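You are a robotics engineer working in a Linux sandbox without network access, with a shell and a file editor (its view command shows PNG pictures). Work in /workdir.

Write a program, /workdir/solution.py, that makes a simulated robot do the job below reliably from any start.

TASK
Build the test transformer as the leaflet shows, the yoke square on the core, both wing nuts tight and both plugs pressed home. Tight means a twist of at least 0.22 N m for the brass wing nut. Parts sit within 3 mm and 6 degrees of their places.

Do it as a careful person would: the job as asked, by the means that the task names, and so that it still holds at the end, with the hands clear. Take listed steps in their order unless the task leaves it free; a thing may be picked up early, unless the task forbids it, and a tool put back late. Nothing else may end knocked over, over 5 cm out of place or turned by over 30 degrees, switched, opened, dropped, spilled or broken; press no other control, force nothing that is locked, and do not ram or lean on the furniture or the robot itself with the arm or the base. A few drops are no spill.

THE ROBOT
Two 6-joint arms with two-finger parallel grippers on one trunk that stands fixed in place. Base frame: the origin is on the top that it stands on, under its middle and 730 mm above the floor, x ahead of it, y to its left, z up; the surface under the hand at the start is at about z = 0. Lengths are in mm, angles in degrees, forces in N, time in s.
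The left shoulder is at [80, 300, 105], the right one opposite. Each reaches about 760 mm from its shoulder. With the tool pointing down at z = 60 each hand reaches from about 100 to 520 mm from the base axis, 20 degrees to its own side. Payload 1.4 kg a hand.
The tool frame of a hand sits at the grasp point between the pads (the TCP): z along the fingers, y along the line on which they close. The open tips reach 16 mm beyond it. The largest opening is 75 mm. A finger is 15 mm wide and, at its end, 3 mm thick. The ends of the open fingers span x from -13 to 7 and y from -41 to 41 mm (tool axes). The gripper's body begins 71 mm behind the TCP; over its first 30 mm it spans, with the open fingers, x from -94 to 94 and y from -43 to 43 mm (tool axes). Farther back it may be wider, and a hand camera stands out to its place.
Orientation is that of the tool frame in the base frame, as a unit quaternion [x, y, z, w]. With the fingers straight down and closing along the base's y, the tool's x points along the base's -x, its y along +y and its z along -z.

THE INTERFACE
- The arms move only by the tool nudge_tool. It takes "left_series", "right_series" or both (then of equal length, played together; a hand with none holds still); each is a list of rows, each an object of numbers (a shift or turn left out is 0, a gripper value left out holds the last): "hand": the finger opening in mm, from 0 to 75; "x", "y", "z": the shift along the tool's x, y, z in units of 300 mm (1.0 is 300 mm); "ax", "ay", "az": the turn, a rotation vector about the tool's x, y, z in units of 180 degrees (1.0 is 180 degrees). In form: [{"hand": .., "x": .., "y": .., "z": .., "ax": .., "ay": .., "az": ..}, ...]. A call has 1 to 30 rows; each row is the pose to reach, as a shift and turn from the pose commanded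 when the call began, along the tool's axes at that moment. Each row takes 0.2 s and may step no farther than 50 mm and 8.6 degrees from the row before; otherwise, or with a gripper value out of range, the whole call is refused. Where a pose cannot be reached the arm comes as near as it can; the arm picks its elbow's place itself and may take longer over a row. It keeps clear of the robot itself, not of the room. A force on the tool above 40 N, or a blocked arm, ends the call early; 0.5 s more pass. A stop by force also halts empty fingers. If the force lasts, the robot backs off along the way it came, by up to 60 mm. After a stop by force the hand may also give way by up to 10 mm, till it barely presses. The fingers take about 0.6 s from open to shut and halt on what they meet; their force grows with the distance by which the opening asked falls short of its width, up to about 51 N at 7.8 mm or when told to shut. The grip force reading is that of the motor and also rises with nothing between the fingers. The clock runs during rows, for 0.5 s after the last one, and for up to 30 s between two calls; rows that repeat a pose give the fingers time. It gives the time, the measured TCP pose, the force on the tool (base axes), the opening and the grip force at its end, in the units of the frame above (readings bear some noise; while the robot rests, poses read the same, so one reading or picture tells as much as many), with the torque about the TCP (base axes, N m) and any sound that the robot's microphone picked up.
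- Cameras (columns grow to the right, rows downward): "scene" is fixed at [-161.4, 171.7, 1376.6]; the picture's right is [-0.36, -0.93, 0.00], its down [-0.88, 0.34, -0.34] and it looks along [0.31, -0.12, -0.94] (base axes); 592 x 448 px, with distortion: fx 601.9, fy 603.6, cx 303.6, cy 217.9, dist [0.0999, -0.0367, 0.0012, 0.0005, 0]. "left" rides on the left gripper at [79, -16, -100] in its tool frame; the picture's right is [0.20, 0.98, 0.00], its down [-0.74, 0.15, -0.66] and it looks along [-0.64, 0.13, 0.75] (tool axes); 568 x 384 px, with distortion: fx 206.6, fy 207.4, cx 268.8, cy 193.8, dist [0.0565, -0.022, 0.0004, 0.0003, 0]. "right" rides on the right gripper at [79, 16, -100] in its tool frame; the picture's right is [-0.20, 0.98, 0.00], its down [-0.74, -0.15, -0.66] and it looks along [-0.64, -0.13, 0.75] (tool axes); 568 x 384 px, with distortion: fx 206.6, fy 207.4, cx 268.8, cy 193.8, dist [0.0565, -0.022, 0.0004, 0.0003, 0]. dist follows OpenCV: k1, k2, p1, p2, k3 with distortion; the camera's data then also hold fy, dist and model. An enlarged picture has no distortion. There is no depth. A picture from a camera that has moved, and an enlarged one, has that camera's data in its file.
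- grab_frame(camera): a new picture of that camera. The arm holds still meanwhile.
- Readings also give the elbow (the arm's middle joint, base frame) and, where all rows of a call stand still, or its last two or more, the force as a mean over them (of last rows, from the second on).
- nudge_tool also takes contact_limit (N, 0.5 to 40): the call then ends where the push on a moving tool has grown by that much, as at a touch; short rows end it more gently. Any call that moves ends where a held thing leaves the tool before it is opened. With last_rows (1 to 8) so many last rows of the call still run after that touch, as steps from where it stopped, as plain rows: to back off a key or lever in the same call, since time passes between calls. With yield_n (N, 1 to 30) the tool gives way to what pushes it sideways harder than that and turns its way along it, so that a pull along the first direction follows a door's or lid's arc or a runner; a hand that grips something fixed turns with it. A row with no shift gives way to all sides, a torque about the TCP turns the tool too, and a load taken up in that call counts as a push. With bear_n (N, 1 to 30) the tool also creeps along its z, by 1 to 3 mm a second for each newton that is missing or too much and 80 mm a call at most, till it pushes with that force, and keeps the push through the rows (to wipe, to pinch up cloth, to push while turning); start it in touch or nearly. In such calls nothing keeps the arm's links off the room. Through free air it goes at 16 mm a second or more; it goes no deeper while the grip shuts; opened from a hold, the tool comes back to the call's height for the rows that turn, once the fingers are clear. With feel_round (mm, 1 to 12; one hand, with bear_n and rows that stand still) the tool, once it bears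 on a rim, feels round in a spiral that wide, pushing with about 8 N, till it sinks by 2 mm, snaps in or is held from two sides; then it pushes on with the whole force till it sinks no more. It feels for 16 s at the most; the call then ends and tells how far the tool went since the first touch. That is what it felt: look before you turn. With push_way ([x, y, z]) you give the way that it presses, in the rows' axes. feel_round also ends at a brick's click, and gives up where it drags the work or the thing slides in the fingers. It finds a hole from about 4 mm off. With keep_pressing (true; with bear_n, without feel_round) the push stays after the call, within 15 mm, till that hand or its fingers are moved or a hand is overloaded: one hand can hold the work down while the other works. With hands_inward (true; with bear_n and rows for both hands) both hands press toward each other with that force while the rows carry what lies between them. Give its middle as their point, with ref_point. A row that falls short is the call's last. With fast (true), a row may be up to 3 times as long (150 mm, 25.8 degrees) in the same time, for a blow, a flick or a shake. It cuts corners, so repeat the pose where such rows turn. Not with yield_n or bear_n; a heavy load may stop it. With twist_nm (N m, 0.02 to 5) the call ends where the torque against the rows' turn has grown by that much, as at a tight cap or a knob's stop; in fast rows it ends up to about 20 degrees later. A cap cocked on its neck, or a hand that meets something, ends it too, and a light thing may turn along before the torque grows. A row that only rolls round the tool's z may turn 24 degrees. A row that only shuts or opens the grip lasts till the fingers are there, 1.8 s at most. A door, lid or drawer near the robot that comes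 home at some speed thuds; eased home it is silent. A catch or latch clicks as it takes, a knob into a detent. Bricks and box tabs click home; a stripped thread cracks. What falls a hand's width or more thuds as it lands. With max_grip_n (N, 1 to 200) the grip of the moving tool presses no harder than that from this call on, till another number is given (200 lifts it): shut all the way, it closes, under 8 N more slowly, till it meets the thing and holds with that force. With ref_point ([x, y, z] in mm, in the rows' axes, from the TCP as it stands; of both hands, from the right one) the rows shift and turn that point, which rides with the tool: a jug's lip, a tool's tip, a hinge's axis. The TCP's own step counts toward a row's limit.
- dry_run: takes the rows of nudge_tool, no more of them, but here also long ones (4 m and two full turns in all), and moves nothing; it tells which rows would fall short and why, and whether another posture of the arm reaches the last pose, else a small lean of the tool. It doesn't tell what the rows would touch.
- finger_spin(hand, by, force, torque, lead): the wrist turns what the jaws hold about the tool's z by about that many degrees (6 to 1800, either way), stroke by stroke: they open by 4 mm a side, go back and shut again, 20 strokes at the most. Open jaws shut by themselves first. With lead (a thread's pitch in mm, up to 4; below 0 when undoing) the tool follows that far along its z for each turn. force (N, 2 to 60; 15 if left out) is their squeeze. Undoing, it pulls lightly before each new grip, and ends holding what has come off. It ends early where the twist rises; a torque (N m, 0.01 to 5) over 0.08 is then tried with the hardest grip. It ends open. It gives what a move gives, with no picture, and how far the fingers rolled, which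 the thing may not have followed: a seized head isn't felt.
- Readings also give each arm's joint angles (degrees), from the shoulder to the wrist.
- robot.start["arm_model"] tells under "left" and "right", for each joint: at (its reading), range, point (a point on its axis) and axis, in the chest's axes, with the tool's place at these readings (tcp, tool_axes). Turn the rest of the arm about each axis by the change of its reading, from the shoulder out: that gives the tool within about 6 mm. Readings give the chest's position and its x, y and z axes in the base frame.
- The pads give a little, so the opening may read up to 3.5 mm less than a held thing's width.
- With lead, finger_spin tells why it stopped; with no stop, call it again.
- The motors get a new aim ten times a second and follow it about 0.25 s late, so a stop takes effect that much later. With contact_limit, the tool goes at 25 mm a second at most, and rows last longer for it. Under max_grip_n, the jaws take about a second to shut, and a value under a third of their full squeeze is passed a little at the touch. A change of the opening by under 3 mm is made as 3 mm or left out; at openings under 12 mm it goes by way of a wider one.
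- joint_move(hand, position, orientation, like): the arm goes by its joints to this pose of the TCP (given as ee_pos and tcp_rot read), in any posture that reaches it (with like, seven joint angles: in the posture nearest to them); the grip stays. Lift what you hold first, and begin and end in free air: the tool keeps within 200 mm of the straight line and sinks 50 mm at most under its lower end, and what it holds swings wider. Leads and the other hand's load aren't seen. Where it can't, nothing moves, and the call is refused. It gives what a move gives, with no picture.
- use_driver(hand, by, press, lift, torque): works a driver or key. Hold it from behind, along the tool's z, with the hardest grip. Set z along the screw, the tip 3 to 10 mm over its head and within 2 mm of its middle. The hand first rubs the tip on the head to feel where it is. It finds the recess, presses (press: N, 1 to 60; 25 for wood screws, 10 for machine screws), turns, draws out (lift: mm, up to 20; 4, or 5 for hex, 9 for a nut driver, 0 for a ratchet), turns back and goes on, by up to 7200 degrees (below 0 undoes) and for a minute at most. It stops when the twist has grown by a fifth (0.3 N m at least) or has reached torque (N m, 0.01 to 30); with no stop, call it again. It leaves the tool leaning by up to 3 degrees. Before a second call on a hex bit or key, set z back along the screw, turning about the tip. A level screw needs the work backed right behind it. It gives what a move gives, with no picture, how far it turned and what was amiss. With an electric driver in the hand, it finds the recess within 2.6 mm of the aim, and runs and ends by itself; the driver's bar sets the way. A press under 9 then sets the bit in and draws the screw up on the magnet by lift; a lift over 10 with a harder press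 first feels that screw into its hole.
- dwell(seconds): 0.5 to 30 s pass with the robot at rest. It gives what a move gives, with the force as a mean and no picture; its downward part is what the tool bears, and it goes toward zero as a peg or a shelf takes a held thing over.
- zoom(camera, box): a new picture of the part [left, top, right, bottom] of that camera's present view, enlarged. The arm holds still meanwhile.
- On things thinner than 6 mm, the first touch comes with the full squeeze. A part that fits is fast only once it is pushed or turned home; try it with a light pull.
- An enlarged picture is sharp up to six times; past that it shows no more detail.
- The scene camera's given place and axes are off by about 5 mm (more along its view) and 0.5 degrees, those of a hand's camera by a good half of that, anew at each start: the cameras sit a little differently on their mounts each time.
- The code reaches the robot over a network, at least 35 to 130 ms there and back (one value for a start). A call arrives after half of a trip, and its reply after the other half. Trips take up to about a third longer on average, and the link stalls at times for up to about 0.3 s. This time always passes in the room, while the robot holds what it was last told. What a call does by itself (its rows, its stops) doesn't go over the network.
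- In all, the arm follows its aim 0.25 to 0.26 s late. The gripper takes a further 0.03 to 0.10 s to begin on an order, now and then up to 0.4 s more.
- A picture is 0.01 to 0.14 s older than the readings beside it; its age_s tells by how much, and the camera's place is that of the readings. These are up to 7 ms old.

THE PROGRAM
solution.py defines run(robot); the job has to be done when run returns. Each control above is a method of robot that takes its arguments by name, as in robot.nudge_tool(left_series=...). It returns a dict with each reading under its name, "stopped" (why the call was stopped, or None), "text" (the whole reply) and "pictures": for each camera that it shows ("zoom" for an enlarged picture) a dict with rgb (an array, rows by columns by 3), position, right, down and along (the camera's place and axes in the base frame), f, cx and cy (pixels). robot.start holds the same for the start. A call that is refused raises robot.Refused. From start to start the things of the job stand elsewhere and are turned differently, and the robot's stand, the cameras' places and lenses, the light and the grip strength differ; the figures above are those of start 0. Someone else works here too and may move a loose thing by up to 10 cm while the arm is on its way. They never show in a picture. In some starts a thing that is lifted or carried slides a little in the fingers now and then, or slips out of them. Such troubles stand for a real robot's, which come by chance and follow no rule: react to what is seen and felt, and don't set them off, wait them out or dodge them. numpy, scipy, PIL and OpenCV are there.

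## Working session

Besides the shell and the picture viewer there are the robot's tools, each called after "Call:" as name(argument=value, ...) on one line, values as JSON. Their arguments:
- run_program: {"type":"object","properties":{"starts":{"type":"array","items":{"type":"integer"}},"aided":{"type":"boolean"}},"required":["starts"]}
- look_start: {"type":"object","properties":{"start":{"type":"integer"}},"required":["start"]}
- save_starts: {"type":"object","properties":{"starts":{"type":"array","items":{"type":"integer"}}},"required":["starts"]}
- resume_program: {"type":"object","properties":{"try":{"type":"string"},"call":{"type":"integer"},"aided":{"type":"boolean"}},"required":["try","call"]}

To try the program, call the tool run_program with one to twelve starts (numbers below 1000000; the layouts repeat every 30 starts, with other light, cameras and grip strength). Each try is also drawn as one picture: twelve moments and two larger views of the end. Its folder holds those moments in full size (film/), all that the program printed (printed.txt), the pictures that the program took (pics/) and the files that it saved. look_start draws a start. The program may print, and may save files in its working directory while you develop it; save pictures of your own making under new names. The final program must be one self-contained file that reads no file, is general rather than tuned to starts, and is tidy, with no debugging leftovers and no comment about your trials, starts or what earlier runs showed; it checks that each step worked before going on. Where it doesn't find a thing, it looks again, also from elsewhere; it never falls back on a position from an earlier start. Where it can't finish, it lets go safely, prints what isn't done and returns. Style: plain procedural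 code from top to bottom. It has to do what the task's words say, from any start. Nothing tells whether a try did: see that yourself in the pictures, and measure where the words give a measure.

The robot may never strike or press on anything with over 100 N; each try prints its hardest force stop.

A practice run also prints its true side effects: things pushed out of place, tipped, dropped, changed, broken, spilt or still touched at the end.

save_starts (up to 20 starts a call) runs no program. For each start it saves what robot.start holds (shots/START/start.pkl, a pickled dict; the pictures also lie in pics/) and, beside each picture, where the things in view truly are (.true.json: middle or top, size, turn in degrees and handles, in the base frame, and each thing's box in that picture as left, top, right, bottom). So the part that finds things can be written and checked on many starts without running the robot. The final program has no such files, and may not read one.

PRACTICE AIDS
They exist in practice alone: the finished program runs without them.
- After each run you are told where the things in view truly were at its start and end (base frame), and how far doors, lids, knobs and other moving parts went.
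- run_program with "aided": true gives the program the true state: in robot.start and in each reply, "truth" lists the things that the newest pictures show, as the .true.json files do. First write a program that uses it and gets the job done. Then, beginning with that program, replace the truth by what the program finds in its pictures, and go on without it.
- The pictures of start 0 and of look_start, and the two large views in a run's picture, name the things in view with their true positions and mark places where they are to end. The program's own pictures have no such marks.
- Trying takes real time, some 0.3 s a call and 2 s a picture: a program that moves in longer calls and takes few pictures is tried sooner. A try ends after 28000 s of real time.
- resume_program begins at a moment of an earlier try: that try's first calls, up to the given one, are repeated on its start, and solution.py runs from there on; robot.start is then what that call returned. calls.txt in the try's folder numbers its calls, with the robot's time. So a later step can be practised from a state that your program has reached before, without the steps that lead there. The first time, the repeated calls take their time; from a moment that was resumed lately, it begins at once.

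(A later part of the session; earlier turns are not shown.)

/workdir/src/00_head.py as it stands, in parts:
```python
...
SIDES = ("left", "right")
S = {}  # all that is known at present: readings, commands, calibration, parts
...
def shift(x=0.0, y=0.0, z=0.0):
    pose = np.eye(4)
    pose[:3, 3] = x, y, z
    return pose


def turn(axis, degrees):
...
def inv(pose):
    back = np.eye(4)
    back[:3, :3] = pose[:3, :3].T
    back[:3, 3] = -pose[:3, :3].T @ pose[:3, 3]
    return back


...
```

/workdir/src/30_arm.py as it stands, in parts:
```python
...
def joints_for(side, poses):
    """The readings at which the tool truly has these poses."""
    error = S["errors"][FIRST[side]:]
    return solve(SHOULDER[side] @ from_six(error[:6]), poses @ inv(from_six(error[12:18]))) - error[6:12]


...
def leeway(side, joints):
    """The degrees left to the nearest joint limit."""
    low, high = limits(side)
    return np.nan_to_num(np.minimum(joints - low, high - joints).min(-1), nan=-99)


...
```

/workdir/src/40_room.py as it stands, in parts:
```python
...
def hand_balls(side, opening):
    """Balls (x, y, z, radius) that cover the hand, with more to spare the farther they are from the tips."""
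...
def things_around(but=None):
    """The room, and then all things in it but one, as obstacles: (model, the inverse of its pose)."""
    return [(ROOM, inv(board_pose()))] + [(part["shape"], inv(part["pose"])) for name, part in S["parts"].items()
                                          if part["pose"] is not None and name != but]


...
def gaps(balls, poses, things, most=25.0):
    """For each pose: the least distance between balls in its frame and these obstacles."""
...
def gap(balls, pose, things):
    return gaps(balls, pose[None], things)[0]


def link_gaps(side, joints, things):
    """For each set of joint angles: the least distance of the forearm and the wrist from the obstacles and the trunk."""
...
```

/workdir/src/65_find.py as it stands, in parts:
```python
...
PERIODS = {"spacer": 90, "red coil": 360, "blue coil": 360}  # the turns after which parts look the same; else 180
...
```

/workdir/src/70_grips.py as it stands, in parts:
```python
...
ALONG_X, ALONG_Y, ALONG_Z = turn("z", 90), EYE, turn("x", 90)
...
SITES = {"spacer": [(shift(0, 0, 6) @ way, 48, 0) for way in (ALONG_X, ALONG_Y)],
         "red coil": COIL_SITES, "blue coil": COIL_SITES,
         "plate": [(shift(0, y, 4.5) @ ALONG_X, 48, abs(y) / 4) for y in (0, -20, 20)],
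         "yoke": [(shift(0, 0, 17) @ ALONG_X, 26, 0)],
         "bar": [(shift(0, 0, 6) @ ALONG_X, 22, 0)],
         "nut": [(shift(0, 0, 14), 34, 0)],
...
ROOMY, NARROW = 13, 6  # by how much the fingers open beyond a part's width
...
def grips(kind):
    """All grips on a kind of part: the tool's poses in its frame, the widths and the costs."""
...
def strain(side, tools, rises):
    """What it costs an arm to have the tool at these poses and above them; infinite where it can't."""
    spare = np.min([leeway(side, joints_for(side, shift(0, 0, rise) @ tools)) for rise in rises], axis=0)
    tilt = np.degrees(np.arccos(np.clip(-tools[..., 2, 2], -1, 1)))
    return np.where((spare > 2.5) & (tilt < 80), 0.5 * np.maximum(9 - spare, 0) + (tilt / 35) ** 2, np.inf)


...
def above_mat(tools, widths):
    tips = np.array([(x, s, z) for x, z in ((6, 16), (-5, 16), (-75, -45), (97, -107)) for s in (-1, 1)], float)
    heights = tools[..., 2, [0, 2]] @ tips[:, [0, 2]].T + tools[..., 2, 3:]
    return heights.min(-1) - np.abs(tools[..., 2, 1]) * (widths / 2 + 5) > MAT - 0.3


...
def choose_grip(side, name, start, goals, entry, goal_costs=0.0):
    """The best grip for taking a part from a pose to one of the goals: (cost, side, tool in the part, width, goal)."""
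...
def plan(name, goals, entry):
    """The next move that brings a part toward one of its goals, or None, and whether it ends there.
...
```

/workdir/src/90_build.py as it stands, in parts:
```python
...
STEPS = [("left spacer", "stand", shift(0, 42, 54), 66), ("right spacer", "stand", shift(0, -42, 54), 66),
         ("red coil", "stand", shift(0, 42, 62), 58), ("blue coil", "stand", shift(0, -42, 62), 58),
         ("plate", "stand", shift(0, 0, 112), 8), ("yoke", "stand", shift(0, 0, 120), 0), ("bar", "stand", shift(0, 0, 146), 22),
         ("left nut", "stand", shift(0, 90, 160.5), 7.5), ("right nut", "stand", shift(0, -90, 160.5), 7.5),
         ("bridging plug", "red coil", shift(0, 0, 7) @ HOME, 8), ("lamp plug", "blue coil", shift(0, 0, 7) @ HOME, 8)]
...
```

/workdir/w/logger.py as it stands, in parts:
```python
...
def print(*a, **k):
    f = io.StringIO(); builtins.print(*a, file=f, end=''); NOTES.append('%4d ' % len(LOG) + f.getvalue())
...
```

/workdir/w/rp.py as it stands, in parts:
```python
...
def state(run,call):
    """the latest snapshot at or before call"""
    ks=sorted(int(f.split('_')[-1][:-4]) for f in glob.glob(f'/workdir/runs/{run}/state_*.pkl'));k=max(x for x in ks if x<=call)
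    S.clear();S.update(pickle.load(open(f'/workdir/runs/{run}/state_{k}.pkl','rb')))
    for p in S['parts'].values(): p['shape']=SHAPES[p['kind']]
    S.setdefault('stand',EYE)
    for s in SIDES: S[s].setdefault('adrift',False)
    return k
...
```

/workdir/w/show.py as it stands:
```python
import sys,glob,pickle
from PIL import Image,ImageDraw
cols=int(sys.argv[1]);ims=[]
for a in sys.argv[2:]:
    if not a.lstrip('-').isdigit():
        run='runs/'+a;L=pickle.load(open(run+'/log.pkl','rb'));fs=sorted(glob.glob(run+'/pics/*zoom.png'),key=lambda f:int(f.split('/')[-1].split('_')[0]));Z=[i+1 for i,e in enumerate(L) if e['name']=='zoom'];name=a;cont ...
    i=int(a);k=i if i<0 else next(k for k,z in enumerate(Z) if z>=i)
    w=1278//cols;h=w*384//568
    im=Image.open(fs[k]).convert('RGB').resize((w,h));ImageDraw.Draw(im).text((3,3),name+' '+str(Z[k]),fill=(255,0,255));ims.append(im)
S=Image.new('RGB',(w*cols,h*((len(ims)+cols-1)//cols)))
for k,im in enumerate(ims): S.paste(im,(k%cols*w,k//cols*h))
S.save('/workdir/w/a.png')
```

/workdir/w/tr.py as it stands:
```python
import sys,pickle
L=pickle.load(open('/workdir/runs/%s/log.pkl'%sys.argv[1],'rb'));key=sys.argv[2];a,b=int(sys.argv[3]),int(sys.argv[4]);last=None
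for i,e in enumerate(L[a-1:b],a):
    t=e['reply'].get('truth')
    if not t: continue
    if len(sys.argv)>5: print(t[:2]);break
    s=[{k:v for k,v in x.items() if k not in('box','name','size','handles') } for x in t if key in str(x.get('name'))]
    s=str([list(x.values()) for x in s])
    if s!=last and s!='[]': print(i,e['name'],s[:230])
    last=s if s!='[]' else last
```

```bash
cd /workdir && cat src/40_room.py | cut -c1-160
```

```text
# ---------------------------------------------------------------- keeping clear of things

# A finger from its tip on: z, the x of its back edge, its thickness.
FINGER = np.array([(16, -5, 3), (-12, -29, 9.5), (-32, -49, 16), (-45, -75, 21), (-52, -93, 23), (-60, -93, 24)])
# Round the stand: the table, the board, and the strip behind it with the basket and the leaflet.
ROOM = model(fill=[("any", block((-900, 900), (-900, 900), (-90, 0))), ("any", block((-145, 185), (-440, 440), (-90, MAT))),
                   *[("any", block((x, 900), (-900, 900), (0, z))) for x, z in ((193, 124), (240, 175), (300, 280))]])
TRUNK = model(fill=[("any", block((-40, 40), (-40, 40), (0, 800)))]
              + [("any", block((15, 105), (y - 50, y + 50), (0, 150))) for y in (-300, 300)])
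FOREARM = model(fill=[("any", block((-40, 290), (-45, 45), (-40, 110)))])
WRIST = model(fill=[("any", block((-35, 110), (-40, 40), (-40, 95)))])
HAND = model(fill=[("any", block((-95, 100), (-65, 65), (-250, 16)))])
# The middles of balls that cover an arm, as steps (ahead + 1j * up) along its forearm, its wrist and its hand.
ARM_BALLS = np.array([(x + 40j, 0, 0) for x in (0, 60, 120, 180)]
                     + [(245 + 60j, *steps) for steps in ((0, 0), (74, 0), (74 + 56j, 0), (74, 35))])
# Changes of the shoulder, the elbow and the wrist that raise the hand.
DETOURS = [(0, 0, 0), (-4, 0, 0), (-8, 0, 0), (-14, 0, 0), (-14, 8, 0), (-22, 0, 0), (-24, 14, 0), (-32, 0, 0), (-36, 14, 0),
           (-45, 5, 0), (0, -12, 12), (0, -25, 25), (-10, -30, 40), (0, -15, 0), (0, -30, 0), (0, -25, -20)]


@lru_cache(maxsize=None)
def hand_model(opening):
    """The hand as it hides things from the cameras."""
    solids = [block((-94, 10), (-43, 43), (-85, -57)), block((-80, -8), (-36, 36), (-200, -85))]
    for s in (1, -1):
        for rows in zip(FINGER, FINGER[1:]):
            solids.append(np.array([(x, s * (opening / 2 + y), z) for z, back, thick in rows
                                    for x in (back, 6.5) for y in (0, thick)]))
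    return model(fill=[("any", p) for p in solids])


@lru_cache(maxsize=None)
def hand_balls(side, opening):
    """Balls (x, y, z, radius) that cover the hand, with more to spare the farther they are from the tips."""
    balls = []
    for z in (16, 13, 9, 4, -2, -9, -17, -26, -35, -44, -52, -60):
        back, thick = (np.interp(-z, -FINGER[:, 0], FINGER[:, k]) for k in (1, 2))
        spare = 0.04 * (16 - z)
        balls += [(x, s * (opening / 2 + y), z, spare) for s in (1, -1) for y in (spare, thick)
                  for x in np.linspace(back, 6, 3 + int((16 - z) / 9))]
    balls += [(x, y, -71, 17) for x in np.linspace(-80, -4, 6) for y in np.linspace(-30, 30, 5)]
    balls += [(-44, 0, z, 36) for z in (-100, -125, -150)]
    camera = np.array([86, -18 if side == "left" else 18, -107])
    balls += [(*p, 11) for p in np.linspace((-15, 0, -125), camera, 10)] + [(*camera, 24)]
    return np.array(balls, float)


def held_balls(shape, grip):
    """Points on a held part, in the tool's frame."""
    edges = shape["edges"]
    points = edges[::max(1, len(edges) // 150), :3]
    return np.c_[apply(grip, points), np.zeros(len(points))]


def other_side(side):
    return "right" if side == "left" else "left"


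def things_around(but=None):
    """The room, and then all things in it but one, as obstacles: (model, the inverse of its pose)."""
    return [(ROOM, inv(board_pose()))] + [(part["shape"], inv(part["pose"])) for name, part in S["parts"].items()
                                          if part["pose"] is not None and name != but]


def arm_obstacles(side):
    frames = true_chain(side, S[side]["joints"])
    return [(FOREARM, inv(frames[2])), (WRIST, inv(frames[3])), (HAND, inv(frames[6]))]


def obstacles(side):
    """All that an arm has to keep clear of."""
    return things_around() + arm_obstacles(other_side(side))


def gaps(balls, poses, things, most=25.0):
    """For each pose: the least distance between balls in its frame and these obstacles."""
    least = np.full(len(poses), float(most))
    for shape, back in things:
        local = back @ poses
        points = balls[:, :3] @ local[:, :3, :3].transpose(0, 2, 1) + local[:, None, :3, 3]
        reach = balls[:, 3:] + most
        pose, ball = np.nonzero(((points > shape["corners"][0] - reach) & (points < shape["corners"][-1] + reach)).all(-1))
        if len(pose):
            beyond = np.abs(points[pose, ball][:, None] - shape["middles"]) - shape["halves"]
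            distance = norm(np.maximum(beyond, 0)) + np.minimum(beyond.max(-1), 0)
            np.minimum.at(least, pose, distance.min(1) - balls[ball, 3])
    return least


def gap(balls, pose, things):
    return gaps(balls, pose[None], things)[0]


def link_gaps(side, joints, things):
    """For each set of joint angles: the least distance of the forearm and the wrist from the obstacles and the trunk."""
    yaw, upper, elbow, wrist, aside, _ = np.radians(joints).T[..., None]
    on_forearm, on_wrist, on_hand = ARM_BALLS.T
    plane = 20 + (264j + (on_forearm + (on_wrist + on_hand * np.cos(aside)) * np.exp(-1j * wrist))
                  * np.exp(-1j * elbow)) * np.exp(-1j * upper)
    ground = (plane.real + 1j * on_hand * np.sin(aside)) * np.exp(1j * yaw)
    poses = np.tile(EYE, (plane.size, 1, 1))
    poses[:, :3, 3] = apply(SHOULDER[side], np.stack([ground.real, ground.imag, plane.imag], -1)).reshape(-1, 3)
    least = gaps(np.array([(0, 0, 0, 46.0)]), poses, things + [(TRUNK, EYE)]).reshape(plane.shape).min(1)
    return np.minimum(least, camera_gaps(side, joints))


def camera_gaps(side, joints):
    """For each set of joint angles: the least distance of the hand's camera from its own upper arm and shoulder."""
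    _, upper, elbow, wrist, aside, roll = np.radians(joints).T
    off = -18 if side == "left" else 18
    y, z = off * np.cos(roll) + 130 * np.sin(roll), off * np.sin(roll) - 130 * np.cos(roll)
    beyond, across = 74 + 59 * np.cos(aside) - y * np.sin(aside), 59 * np.sin(aside) + y * np.cos(aside)
    plane = 264j + (245 + 60j + (beyond + 1j * z) * np.exp(-1j * wrist)) * np.exp(-1j * elbow)
    from_arm = np.hypot(np.abs(plane - 1j * np.clip(plane.imag, 0, 264)), across) - 42
    plane = 20 + plane * np.exp(-1j * upper)
    return np.minimum(from_arm, np.hypot(np.abs(plane - 1j * np.minimum(plane.imag, 0)), across) - 48) - 24


def arm_gap(side, joints, balls, things):
    return min(gap(balls, tool_at(side, joints), things), link_gaps(side, joints[None], things)[0])


def moving_balls(side, opening=None):
    """The hand with what it holds."""
    arm = S[side]
    balls = hand_balls(side, round(arm["opening"] if opening is None else opening))
    if arm["holds"]:
        balls = np.vstack([balls, held_balls(S["parts"][arm["holds"]]["shape"], arm["grip"])])
    return balls


def strides(a, b, millimetres, degrees):
    """How many steps of that size the tool needs between two sets of joint angles."""
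    poses = [chain(EYE, q)[6] for q in np.linspace(a, b, 7)]
    return 6 * max((np.array(apart(p, q)) / (millimetres, degrees)).max() for p, q in zip(poses, poses[1:]))


def find_way(side, goal, opening, margin):
    """Joint angles to pass on a free way to the goal: straight, or by as small a detour as will do."""
    start, balls, things = S[side]["joints"], moving_balls(side, opening), obstacles(side)
    spare = [min(margin, arm_gap(side, q, balls, things) - 1.5) for q in (start, goal)]
    known = {}

    def free(a, b):
        if (key := (*a, *b)) not in known:
            count = int(strides(a, b, 14, 5)) + 2
            first, last = (s if q is end else margin for s, q, end in zip(spare, (a, b), (start, goal)))
            known[key] = all(arm_gap(side, a + (b - a) * k / count, balls, things)
                             >= min(margin, first + 2 * k - 2, last + 2 * (count - k) - 2)
                             for k in sorted(range(1, count + 1), key=lambda k: k % 4))
        return known[key]

    for pair in sorted(((a, b) for a in DETOURS for b in DETOURS), key=lambda pair: np.abs(pair).sum()):
        vias = [np.clip(q + (0, *detour, 0, 0), *limits(side)) for q, detour in zip((start, goal), pair) if any(detour)]
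        way = [start, *vias, goal]
        if all(free(a, b) for a, b in zip(way, way[1:])):
            return way[1:]
    return None
```

```bash
cd /workdir/w && cat > p1.py <<'E'
from rp import *
import dev,time,sys
run,call,name=sys.argv[1],int(sys.argv[2]),sys.argv[3]
state(run,call)
print('errors L',S['errors'][6:12],'R',S['errors'][24:30],'board',S['errors'][36:])
_,base,seat,entry=[s for s in STEPS if s[0]==name][0]
part=S['parts'][name];print(part['pose'][:3,3])
step = 30 if part["kind"] == "nut" else PERIODS.get(part["kind"], 180)
goals = np.array([S["parts"][base]["pose"] @ seat @ turn("z", angle) for angle in range(0, 360, step)])
for side in SIDES:
    t=time.time();a=choose_grip(side,name,part['pose'],goals,entry);b=choose_grip(side,name,part['pose'],None,0);print(side,'direct',a[0],'take',b[0],'%.1fs'%(time.time()-t))
    tools,widths,costs=grips(part['kind']);ends=goals[:,None]@tools
    for h in (0,entry+12,entry+25):
        sp=leeway(side,joints_for(side,shift(0,0,h)@ends));tilt=np.degrees(np.arccos(np.clip(-ends[...,2,2],-1,1)))
        print('  rise',h,[ (t,round(sp[np.abs(tilt-t)<2].max(),1)) for t in range(0,60,5) if (np.abs(tilt-t)<2).any()])
t=time.time();print(plan(name,goals,entry)[1],time.time()-t)
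E
python3 p1.py 015_start10 64 'right spacer'; grep -h 'PLAN .* spacer' ../runs/01[35]_start{7,10}/notes.txt
```

```text
errors L [-0.15  0.31  0.06  1.3   1.55  1.13] R [ 0.3   0.3   0.01 -0.44 -1.89 -2.43] board [344.1   99.41   0.27]
[269.55 -75.37   9.86]
left direct inf take 6.9058390356599 1.1s
  rise 0 [(0, np.float64(18.5)), (5, np.float64(23.7)), (10, np.float64(28.9)), (15, np.float64(33.9)), (20, np.float64(39.0)), (25, np.float64(44.1)), (30, np.float64(49.2)), (35, np.float64(54.5)), (40, np.float64(52.6)), (45, np.float64(47.8)), (50, np.float64(43.0)), (55, np.float64(38.7))]
  rise 78 [(0, np.float64(0.5)), (5, np.float64(5.9)), (10, np.float64(11.2)), (15, np.float64(16.4)), (20, np.float64(21.5)), (25, np.float64(26.6)), (30, np.float64(31.6)), (35, np.float64(36.8)), (40, np.float64(42.1)), (45, np.float64(47.6)), (50, np.float64(49.5)), (55, np.float64(45.1))]
  rise 91 [(0, np.float64(-3.0)), (5, np.float64(2.6)), (10, np.float64(8.0)), (15, np.float64(13.3)), (20, np.float64(18.5)), (25, np.float64(23.6)), (30, np.float64(28.7)), (35, np.float64(33.8)), (40, np.float64(39.2)), (45, np.float64(44.7)), (50, np.float64(49.5)), (55, np.float64(45.2))]
right direct inf take 3.4670677099191534 0.7s
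  rise 0 [(0, np.float64(0.1)), (5, np.float64(7.9)), (10, np.float64(15.5)), (15, np.float64(22.9)), (20, np.float64(29.8)), (25, np.float64(36.5)), (30, np.float64(43.1)), (35, np.float64(49.8)), (40, np.float64(56.6)), (45, np.float64(54.3)), (50, np.float64(50.5)), (55, np.float64(46.8))]
  rise 78 [(0, np.float64(-7.7)), (5, np.float64(-5.6)), (10, np.float64(-4.1)), (15, np.float64(1.1)), (20, np.float64(10.3)), (25, np.float64(18.2)), (30, np.float64(25.5)), (35, np.float64(32.5)), (40, np.float64(39.5)), (45, np.float64(46.6)), (50, np.float64(50.5)), (55, np.float64(46.7))]
  rise 91 [(0, np.float64(-10.1)), (5, np.float64(-5.7)), (10, np.float64(-4.2)), (15, np.float64(-2.8)), (20, np.float64(6.2)), (25, np.float64(14.6)), (30, np.float64(22.1)), (35, np.float64(29.4)), (40, np.float64(36.5)), (45, np.float64(43.7)), (50, np.float64(50.5)), (55, np.float64(46.7))]
False 72.58308935165405
  45   59.5 PLAN left spacer left True tilt 15 > 15 width 48 to [304.03 142.98  54.  ]
  64  114.5 PLAN right spacer right True tilt 30 > 30 width 48 to [304.91  58.96  54.  ]
  45   60.3 PLAN left spacer left True tilt 15 > 15 width 48 to [303.86 142.99  54.  ]
  64  115.4 PLAN right spacer right True tilt 30 > 30 width 48 to [304.94  58.82  54.  ]
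  45   59.3 PLAN left spacer left True tilt 15 > 15 width 48 to [343.54 140.84  54.  ]
  64  113.3 PLAN right spacer right True tilt 35 > 35 width 48 to [343.61  57.2   54.  ]
  45   59.6 PLAN left spacer left True tilt 15 > 15 width 48 to [343.97 140.91  54.  ]
```

```bash
cd /workdir/w && cat >> p1.py <<'E'
for n,p in S['parts'].items():
    if p['pose'] is not None: print(n,p['pose'][:3,3].round(0),p['pose'][2,:3].round(1),end='; ')
print()
start=part['pose'];things=things_around(name);names=['room']+[n for n,p in S['parts'].items() if p['pose'] is not None and n!=name]
for side in SIDES:
    tools,widths,costs=grips(part['kind']);ends=goals[:,None]@tools
    c=costs+np.where(above_mat(start@tools,widths),strain(side,start@tools,(0,60)),np.inf)
    c=c+strain(side,ends,(0,entry+25));ov=ends[...,2,:3]@(S[side]['mount'][:3,3]-(0,0,10));c=np.where(ov>12,c,np.inf)
    print(side,np.isfinite(c).sum());seen=set()
    for k in np.argsort(c.ravel())[:np.isfinite(c).sum()]:
        g,i=np.unravel_index(k,c.shape);key=(g,*tools[i][:3,:3].round(1).ravel())
        if key in seen: continue
        seen.add(key)
        if len(seen)>10: break
        T=start@tools[i];E=ends[g,i];b=hand_balls(side,widths[i]+NARROW)
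        def worst(T,rs): return min((round(gap(b,shift(0,0,r)@T,[t]),1),n,r) for r in rs for t,n in zip(things[1:],names[1:]))
        def lk(T,rs): return min((round(link_gaps(side,joints_for(side,shift(0,0,r)@T)[None],[t])[0],1),n,r) for r in rs for t,n in zip(things,names))
        print(' %.1f tilt %.0f'%(c[g,i],np.degrees(np.arccos(-E[2,2]))),'take',worst(T,(0,12,30,60)),lk(T,(0,60)),'leave',worst(E,range(0,entry+20,14)),lk(E,(0,84)))
E
sed -i 's/^t=time.time();print(plan/#&/; s/^        print(.  rise/        if 0: print('"'"'  rise/' p1.py; python3 p1.py 015_start10 64 'right spacer' | sed 's/np.float64//g'
```

```text
errors L [-0.15  0.31  0.06  1.3   1.55  1.13] R [ 0.3   0.3   0.01 -0.44 -1.89 -2.43] board [344.1   99.41   0.27]
[269.55 -75.37   9.86]
left direct inf take 6.9058390356599 1.0s
right direct inf take 3.4670677099191534 0.6s
stand [344.  99.   0.] [0. 0. 1.]; red coil [363. 284.  10.] [0. 0. 1.]; blue coil [364. -93.  10.] [ 0. -0.  1.]; plate [278. 438.  21.] [-0.  0.  1.]; bar [454. 373.  20.] [-0.  0.  1.]; plate rack [278. 438.  10.] [0. 0. 1.]; bar rack [454. 373.  10.] [0. 0. 1.]; yoke [379. 437.  10.] [-0. -0.  1.]; holder [ 370. -232.   11.] [-0. -0.  1.]; left spacer [344. 141.  54.] [0. 0. 1.]; right spacer [270. -75.  10.] [0. 0. 1.]; lamp plug [ 460. -166.   16.] [-1. -0. -0.]; bridging plug [ 333. -221.   17.] [-1. -0. -0.]; left nut [ 259. -247.   18.] [-1.   0.3 -0. ]; right nut [ 329. -151.   18.] [-1.  -0.3 -0. ]; 
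left 155
 3.7 tilt 15 take ((3.8), 'blue coil', 0) ((25.0), 'bar', 0) leave ((-6.5), 'stand', 0) ((18.3), 'stand', 0)
 3.7 tilt 15 take ((12.7), 'blue coil', 0) ((25.0), 'bar', 0) leave ((-6.5), 'stand', 0) ((18.3), 'stand', 0)
 4.0 tilt 20 take ((5.3), 'blue coil', 0) ((25.0), 'bar', 0) leave ((-5.3), 'stand', 0) ((18.3), 'stand', 0)
 4.0 tilt 20 take ((5.3), 'blue coil', 0) ((25.0), 'bar', 0) leave ((-18.1), 'stand', 0) ((21.3), 'stand', 0)
 4.0 tilt 20 take ((17.1), 'blue coil', 0) ((25.0), 'bar', 0) leave ((-5.3), 'stand', 0) ((18.3), 'stand', 0)
 4.0 tilt 20 take ((17.1), 'blue coil', 0) ((25.0), 'bar', 0) leave ((-18.1), 'stand', 0) ((21.3), 'stand', 0)
 4.3 tilt 15 take ((3.8), 'blue coil', 0) ((25.0), 'bar', 0) leave ((-16.3), 'stand', 0) ((11.7), 'stand', 0)
 4.3 tilt 15 take ((12.7), 'blue coil', 0) ((25.0), 'bar', 0) leave ((-16.3), 'stand', 0) ((11.7), 'stand', 0)
 4.4 tilt 25 take ((6.7), 'blue coil', 0) ((25.0), 'bar', 0) leave ((-7.2), 'stand', 0) ((19.4), 'stand', 0)
 4.4 tilt 25 take ((6.7), 'blue coil', 0) ((25.0), 'bar', 0) leave ((-12.4), 'stand', 0) ((25.0), 'bar', 0)
right 86
 4.4 tilt 25 take ((0.3), 'blue coil', 0) ((25.0), 'bar', 0) leave ((-2.5), 'stand', 0) ((2.5), 'stand', 0)
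 4.4 tilt 25 take ((21.9), 'blue coil', 0) ((25.0), 'bar', 0) leave ((-2.5), 'stand', 0) ((2.5), 'stand', 0)
 4.8 tilt 30 take ((0.9), 'blue coil', 0) ((25.0), 'bar', 0) leave ((-9.1), 'stand', 0) ((-4.1), 'stand', 0)
 4.8 tilt 30 take ((0.9), 'blue coil', 0) ((25.0), 'bar', 0) leave ((-5.2), 'stand', 0) ((13.7), 'stand', 0)
 4.8 tilt 30 take ((25.0), 'bar', 0) ((25.0), 'bar', 0) leave ((-9.1), 'stand', 0) ((-4.1), 'stand', 0)
 4.8 tilt 30 take ((25.0), 'bar', 0) ((25.0), 'bar', 0) leave ((-5.2), 'stand', 0) ((13.7), 'stand', 0)
 5.4 tilt 35 take ((0.1), 'blue coil', 0) ((25.0), 'bar', 0) leave ((-6.8), 'stand', 0) ((17.2), 'stand', 0)
 5.4 tilt 35 take ((0.1), 'blue coil', 0) ((25.0), 'bar', 0) leave ((-15.5), 'stand', 0) ((-8.5), 'stand', 0)
 5.4 tilt 35 take ((25.0), 'bar', 0) ((25.0), 'bar', 0) leave ((-6.8), 'stand', 0) ((17.2), 'stand', 0)
 5.4 tilt 35 take ((25.0), 'bar', 0) ((25.0), 'bar', 0) leave ((-15.5), 'stand', 0) ((-8.5), 'stand', 0)
```

```bash
cd /workdir/w && cat > p2.py <<'E'
from rp import *
import dev,time,sys
run,call,name=sys.argv[1],int(sys.argv[2]),sys.argv[3]
state(run,call)
_,base,seat,entry=[s for s in STEPS if s[0]==name][0]
part=S['parts'][name]
SITES['spacer']=[(way@shift(x,0,6),48,abs(x)/8) for way in (ALONG_X,ALONG_Y) for x in(0,-12,12)]
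goals = np.array([S["parts"][base]["pose"] @ seat @ turn("z", angle) for angle in range(0, 180, 90)])
things=things_around(name)
for side in SIDES:
    tools,widths,costs=grips(part['kind']);ends=(goals[:1,None]@tools)[0]
    c=costs+strain(side,ends,(0,entry+25));ov=ends[...,2,:3]@(S[side]['mount'][:3,3]-(0,0,10));c=np.where(ov>12,c,np.inf)
    ok=np.flatnonzero(np.isfinite(c)&above_mat(shift(0,0,-44)@ends,widths));E=ends[ok];b=hand_balls(side,48+NARROW)
    hg=np.min([gaps(b,shift(0,0,r)@E,things[1:],12) for r in range(0,entry+20,14)],0)
    lg=np.min([link_gaps(side,joints_for(side,shift(0,0,r)@E),things) for r in (0,84)],0)
    print(side,len(ok),(hg>0.2).sum(),((hg>.2)&(lg>8)).sum());seen=set()
    for k in np.argsort(-np.minimum(hg,(lg-8)/2)):
        loc=inv(goals[0])@E[k];key=tuple(loc[:3,:3].round(1).ravel())
        if key in seen: continue
        seen.add(key)
        if len(seen)>7: break
        print('  hand %.1f link %.1f cost %.1f'%(hg[k],lg[k],c[ok[k]]),'z',loc[:3,2].round(2),'x',loc[:3,0].round(1),'at',loc[:3,3].round(0),'ov %.0f'%ov[ok[k]])
E
python3 p2.py 015_start10 64 'right spacer'; sed -n '40,72p' ../src/10_shapes.py | cut -c1-170
```

```text
left 265 0 0
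  hand -3.4 link 25.0 cost 7.1 z [ 0.71 -0.   -0.71] x [-0.7  0.  -0.7] at [-18.   0.  17.] ov 21
  hand -3.4 link 25.0 cost 7.3 z [ 0.64 -0.   -0.77] x [-0.8  0.  -0.6] at [-18.   0.  18.] ov 33
  hand -5.1 link 24.1 cost 5.4 z [ 0.42 -0.   -0.91] x [-0.9  0.  -0.4] at [-17.  -0.  17.] ov 66
  hand -5.2 link 22.9 cost 4.6 z [ 0.5  -0.   -0.87] x [-0.9  0.  -0.5] at [-3.  0. 18.] ov 55
  hand -5.2 link 19.7 cost 5.2 z [ 0.34 -0.   -0.94] x [-0.9  0.  -0.3] at [-13.  -0.  17.] ov 76
  hand -5.2 link 18.7 cost 4.9 z [ 0.17 -0.   -0.98] x [-1.   0.  -0.2] at [-2.  0. 17.] ov 94
  hand -5.2 link 18.3 cost 4.7 z [ 0.26 -0.   -0.97] x [-1.   0.  -0.3] at [-6. -0. 18.] ov 85
right 151 2 2
  hand 1.4 link 25.0 cost 8.0 z [ 0.77 -0.   -0.64] x [-0.6  0.  -0.8] at [-20.   0.  17.] ov 13
  hand -0.6 link 7.5 cost 6.0 z [ 0.    0.42 -0.91] x [-0.  -0.9 -0.4] at [ 0.  7. 18.] ov 67
  hand -2.0 link 6.7 cost 7.9 z [ 0.    0.34 -0.94] x [-0.  -0.9 -0.3] at [ 0. -7. 17.] ov 77
  hand -1.2 link 1.3 cost 6.7 z [ 0.    0.5  -0.87] x [-0.  -0.9 -0.5] at [ 0.  8. 19.] ov 57
  hand -3.4 link 25.0 cost 6.5 z [ 0.71 -0.   -0.71] x [-0.7  0.  -0.7] at [-18.   0.  16.] ov 24
  hand -3.4 link 25.0 cost 7.3 z [ 0.64 -0.   -0.77] x [-0.8  0.  -0.6] at [-18.   0.  18.] ov 36
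  hand -5.1 link 15.6 cost 6.7 z [ 0.42 -0.   -0.91] x [-0.9  0.  -0.4] at [-17.  -0.  17.] ov 67
    """Bodies and fill are (paint, points) and hide things; bodies, outlines and hollows have edges."""
    edges = [edges_of(p, spacing) for p in (*[p for _, p in bodies], *outlines)]
    for points in hollows:
        rim = edges_of(points, spacing)
        rim[:, 6:12] = 0
        edges.append(rim[rim[:, 13] > 0])
    paints, solids = zip(*bodies, *fill)
    low, high = np.array([p.min(0) for p in solids]), np.array([p.max(0) for p in solids])
    return {"edges": np.vstack([np.zeros((0, 14)), *edges]), "paints": paints,
            "faces": [faces_of(p) for p in solids], "middles": (low + high) / 2, "halves": (high - low) / 2,
            "corners": block(*zip(low.min(0), high.max(0)))}


def pierced(paint, x, y, z, at=(0.0,)):
    """A slab with square holes for the core's legs, as the arguments of model()."""
    h = 13.6
    cuts = [-y] + [c + s for c in at for s in (-h, h)] + [y]
    fill = [block((-x, -h), (-y, y), z), block((h, x), (-y, y), z)]
    fill += [block((-x, x), cuts[i:i + 2], z) for i in range(0, len(cuts), 2)]
    return {"fill": [(paint, p) for p in fill], "outlines": [block((-x, x), (-y, y), z)],
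            "hollows": [block((-h, h), (c - h, c + h), z) for c in at]}


def stand_model(*more):
    bodies = [("slate", block((-60, 60), (-105, 105), (14, 28.4), 3.6)), ("dark", block((-13, 13), (-29, 29), (28, 54))), *more]
    for s, paint in ((1, "red"), (-1, "blue")):
        bodies += [("dark", block((-13, 13), (s * 29, s * 55), (28, 120))),
                   ("any", rod(0, s * 90, [(6, 28), (6, 145.7)], 6)),
                   ("any", rod(0, s * 90, [(3, 145.7), (3, 167.2), (2.2, 168)])),
                   (paint, block((-54, -42), (s * 27, s * 57), (27, 28.5)))]
        bodies += [("dark", block((t * 13.3, t * 23.8), (s * 18.2, s * 65.7), (28.3, 53.8))) for t in (1, -1)]
    return model(bodies, spacing=1.5)
```

```bash
cd /workdir && grep -v 'moved in' runs/015_start16/notes.txt | sed -n '/DONE right nut/,$p' | cut -c1-150 | awk '!/ pair /{print} / pair /{if(n++%6<2)print}' | head -90
```

```text
 458  951.2 DONE right nut
 458 SNAP plan bridging plug t 951.2
 458    sits? bridging plug [  11.4  -382.03 -102.    -50.24   78.55   53.04]
 460  978.1 search bridging plug met 0.96 like 0.92 seen 1.00 n 134
 461  985.0 PUSH bridging plug [-45.03  26.     0.  ]
 468  996.0 search bridging plug met 0.81 like 0.83 seen 1.00 n 64
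 468 SNAP plan bridging plug t 996.0
 468    sits? bridging plug [ -23.   -355.82 -102.01  -47.2    83.29   43.25]
 468  996.0 PLAN bridging plug right False tilt 3 > 0 width 32 to [ 280.18 -161.38   16.5 ]
 470 1006.5 search bridging plug met 0.89 like 0.88 seen 1.00 n 122
 472 1009.8 see bridging plug met 0.93 like 0.86 seen 1.00 n 193
 473    at part [-1.2  -1.25 -1.14  0.15  0.04  0.09] 1.1
 474    closed bridging plug 30.8 of 32
 476 1014.8 held bridging plug met 0.97 like 0.87 seen 0.97 n 160
 478 1018.6 held bridging plug met 0.97 like 0.88 seen 0.96 n 159
 479    borne 1.0 [ 0.91  0.12  2.63 -0.01  0.04 -0.4 ]
 482 SNAP plan bridging plug t 1025.1
 482    sits? bridging plug [ -27.29 -254.37 -102.5   -24.05  -87.56  -22.95]
 482 1025.1 PLAN bridging plug right True tilt 25 > 65 width 32 to [307.47  92.99 119.  ]
 484 1031.3 search bridging plug met 1.00 like 0.88 seen 1.00 n 92
 486 1034.6 see bridging plug met 0.93 like 0.82 seen 1.00 n 160
 487    at part [-0.12  2.49 -2.46 -0.35  0.34  0.14] 2.3
 488    closed bridging plug 31.0 of 32
 490 1039.6 held bridging plug met 0.96 like 0.83 seen 0.95 n 114
 493 1056.4 held bridging plug met 0.92 like 0.58 seen 0.95 n 117
 493 SNAP over bridging plug t 1056.4
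 494 1056.4 stand met 0.86 like 0.58 seen 0.52 n 272
 495 1056.4 pair bridging plug met 0.90 like 0.75 seen 0.94 n 98
 495 1056.4 pair red coil met 0.99 like 0.73 seen 0.15 n 99
 495    dab 0 miss [ 0.3   4.76 19.68  0.55  0.74  1.01] height 19.8 entry 8
 497    dab 1 miss [ 1.97  2.49  7.65  1.13 -1.66 -0.46] height 9.5 entry 8
 499    dab 2 miss [-2.53  3.07  7.91  0.37  0.12  0.14] height 9.9 entry 8
 501 1065.8 pair bridging plug met 0.77 like 0.74 seen 0.94 n 95
 501 1065.8 pair red coil met 0.97 like 0.69 seen 0.11 n 74
 501    dab 3 miss [-1.12  2.46  7.91  0.27 -0.42  0.19] height 10.4 entry 8
 503    dab 4 miss [-1.61 -0.27  7.93 -0.26  0.22 -0.22] height 6.2 entry 8
 505    dab 5 miss [-1.88 -1.14  7.81 -0.77 -0.36 -0.44] height 6.5 entry 8
 507 1074.4 pair bridging plug met 0.75 like 0.77 seen 0.95 n 104
 507 1074.4 pair red coil met 0.98 like 0.70 seen 0.10 n 58
 507    dab 6 miss [-1.68 -1.22  7.75 -1.09 -0.17  0.16] height 7.2 entry 8
 509    dab 7 miss [-1.63 -1.65  7.92 -0.27 -0.4  -0.03] height 7.3 entry 8
 511    dab 8 miss [-1.38  1.18  7.96  0.13  0.23  0.33] height 7.6 entry 8
 513 1083.7 pair bridging plug met 0.73 like 0.78 seen 0.95 n 100
 513 1083.7 pair red coil met 0.98 like 0.69 seen 0.11 n 85
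 513    dab 9 miss [ 1.44  0.22  7.78  0.97 -0.09  0.27] height 10.7 entry 8
 515    dab 10 miss [ 1.03  1.75 12.33  0.85 -0.41 -0.06] height 12.5 entry 8
 517    dab 11 miss [ 0.8   0.7  12.93  0.31 -0.79 -0.44] height 13.0 entry 8
 519 1092.5 pair bridging plug met 0.71 like 0.87 seen 0.95 n 105
 519 1092.5 pair red coil met 0.97 like 0.65 seen 0.12 n 95
 519    dab 12 miss [ 0.68  1.47 13.93  0.07 -0.68  0.19] height 14.0 entry 8
 521    dab 13 miss [-0.26  1.69 14.68  0.74  0.28  0.03] height 14.9 entry 8
 523    dab 14 miss [-0.03  2.12 15.44  0.23  0.3   0.19] height 15.5 entry 8
 525 1100.9 pair bridging plug met 0.76 like 0.80 seen 0.96 n 107
 525 1100.9 pair red coil met 0.97 like 0.63 seen 0.11 n 90
 525    dab 15 miss [ 0.61  1.82 15.72 -0.11  0.08 -0.11] height 15.8 entry 8
 527 1103.8 stand met 0.90 like 0.56 seen 0.49 n 258
 528    dab 0 miss [ 0.78  3.15 16.12  0.41 -0.23 -0.11] height 16.2 entry 8
 530    dab 1 miss [ 0.81  2.55 16.21  2.11 -1.87 -0.3 ] height 16.8 entry 8
 532 1110.0 pair bridging plug met 0.72 like 0.78 seen 0.96 n 107
 532 1110.0 pair red coil met 0.99 like 0.63 seen 0.11 n 94
 532    dab 2 miss [-0.52  3.15 16.25  0.91 -1.71 -0.16] height 16.6 entry 8
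 534    dab 3 miss [-0.23  2.91 16.57  0.04 -0.13  0.28] height 16.6 entry 8
 536    dab 4 miss [-0.17  2.46 16.54  0.56 -0.07 -0.64] height 16.7 entry 8
 538 1119.5 pair bridging plug met 0.73 like 0.80 seen 0.95 n 103
 538 1119.5 pair red coil met 0.98 like 0.60 seen 0.10 n 83
 538    dab 5 miss [-0.49  2.3  17.13 -0.14 -0.33  0.88] height 17.2 entry 8
 540    dab 6 miss [-0.51  3.66 17.59  0.71 -0.45 -0.18] height 17.8 entry 8
 542    dab 7 miss [-0.19  3.45 17.71 -0.1   0.03  0.05] height 17.7 entry 8
 544 1128.7 pair bridging plug met 0.72 like 0.87 seen 0.96 n 106
 544 1128.7 pair red coil met 0.98 like 0.61 seen 0.10 n 86
 544    dab 8 miss [-0.32  2.92 17.87  0.02  0.32  0.  ] height 17.9 entry 8
 546    dab 9 miss [ 0.49  3.04 17.7  -0.52  0.3  -0.09] height 17.8 entry 8
 548    dab 10 miss [ 0.75  2.56 18.03  0.09  0.11 -0.18] height 18.1 entry 8
 550 1137.9 pair bridging plug met 0.70 like 0.87 seen 0.95 n 100
 550 1137.9 pair red coil met 0.86 like 0.64 seen 0.10 n 97
 550    dab 11 miss [ 0.96  2.84 17.83 -0.17 -0.54 -0.57] height 17.9 entry 8
 552    dab 12 miss [ 0.71  2.39 18.56  0.16 -0.02  0.96] height 18.6 entry 8
 554    dab 13 miss [ 0.37  2.05 18.57  0.46 -0.   -0.36] height 18.7 entry 8
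 556 1147.0 pair bridging plug met 0.73 like 0.80 seen 0.95 n 106
 556 1147.0 pair red coil met 0.98 like 0.58 seen 0.10 n 84
 556    dab 14 miss [-0.35  2.57 18.77 -0.21 -0.15  0.15] height 18.8 entry 8
 558    dab 15 miss [ 0.8   2.43 18.73 -0.02 -0.27 -0.43] height 18.7 entry 8
 559 1153.2 WENT WRONG place bridging plug
 561 1154.8 held bridging plug met 0.74 like 0.82 seen 0.97 n 112
 563 1156.8 held bridging plug met 0.72 like 0.76 seen 0.98 n 110
 565 1158.8 held bridging plug met 0.73 like 0.83 seen 0.96 n 113
 567 1165.0 FOLLOW STAND 0.8485714285714285 [ 1.58 -1.12  0.    0.    0.   -0.36]
 567 GAVE UP bridging plug
 568 1165.0 held bridging plug met 0.70 like 0.63 seen 0.96 n 119
 569 1165.0 held bridging plug met 0.72 like 0.63 seen 0.96 n 120
```

```bash
cd /workdir && python3 w/tr.py 015_start16 'bridging' 490 560 | cut -c1-150 | awk 'NR%2==1' | head -30; cat w/x8.py; python3 w/show.py 3 015_start16 493 497 507 515 525 558
```

```text
490 zoom [[[281.0, -155.0, 63.0], -120.0, 90, [57.0, 70.0]]]
492 nudge_tool [[[309.0, 98.0, 143.0], 90.0, 0, [123.0, 164.0]]]
498 nudge_tool [[[306.0, 97.0, 132.0], 90.0, 1, [112.0, 153.0]]]
500 nudge_tool [[[307.0, 97.0, 133.0], 90.0, 1, [112.0, 153.0]]]
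504 nudge_tool [[[309.0, 93.0, 128.0], 90.0, 0, [108.0, 149.0]]]
508 nudge_tool [[[309.0, 92.0, 129.0], 91.0, 1, [108.0, 149.0]]]
512 nudge_tool [[[311.0, 93.0, 132.0], 92.0, 1, [111.0, 153.0]]]
516 nudge_tool [[[312.0, 95.0, 133.0], 91.0, 2, [112.0, 154.0]]]
520 nudge_tool [[[311.0, 97.0, 133.0], 91.0, 5, [111.0, 155.0]]]
524 nudge_tool [[[313.0, 98.0, 133.0], 91.0, 5, [111.0, 154.0]]]
529 nudge_tool [[[313.0, 99.0, 133.0], 91.0, 5, [111.0, 155.0]]]
533 nudge_tool [[[312.0, 99.0, 133.0], 91.0, 6, [111.0, 155.0]]]
539 nudge_tool [[[312.0, 100.0, 133.0], 90.0, 6, [111.0, 155.0]]]
542 zoom [[[312.0, 100.0, 133.0], 91.0, 6, [111.0, 154.0]]]
545 nudge_tool [[[313.0, 99.0, 133.0], 90.0, 7, [111.0, 154.0]]]
549 nudge_tool [[[314.0, 99.0, 133.0], 91.0, 6, [111.0, 154.0]]]
553 nudge_tool [[[313.0, 98.0, 133.0], 90.0, 7, [111.0, 154.0]]]
557 nudge_tool [[[314.0, 99.0, 133.0], 90.0, 7, [111.0, 154.0]]]
560 nudge_tool [[[313.0, 99.0, 175.0], 90.0, 7, [153.0, 196.0]]]
from rp import *
run=sys.argv[1];a,b=map(int,sys.argv[2:4]);state(run,a);L=log(run);t=None
for c in range(a,b+1):
    e=L[c-1]
    if e['name']!='nudge_tool': continue
    side='left' if 'left_series' in e['args'] else 'right';note_readings(e['reply']);q=S[side]['joints'];n=len(e['args'][side+'_series'])
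    dt=0 if t is None else S['time']-t;t=S['time']
    print(c,side[0],n,'dt %.1f'%dt,q.round().astype(int),(L[c]['aim'][side]-q).round(1),tool_at(side)[:3,3].round().astype(int),'F %.0f'%norm(S[side]['force']),'w %.0f'%S[side]['width'],(e['reply']['stopped'] or '')[:60])
```

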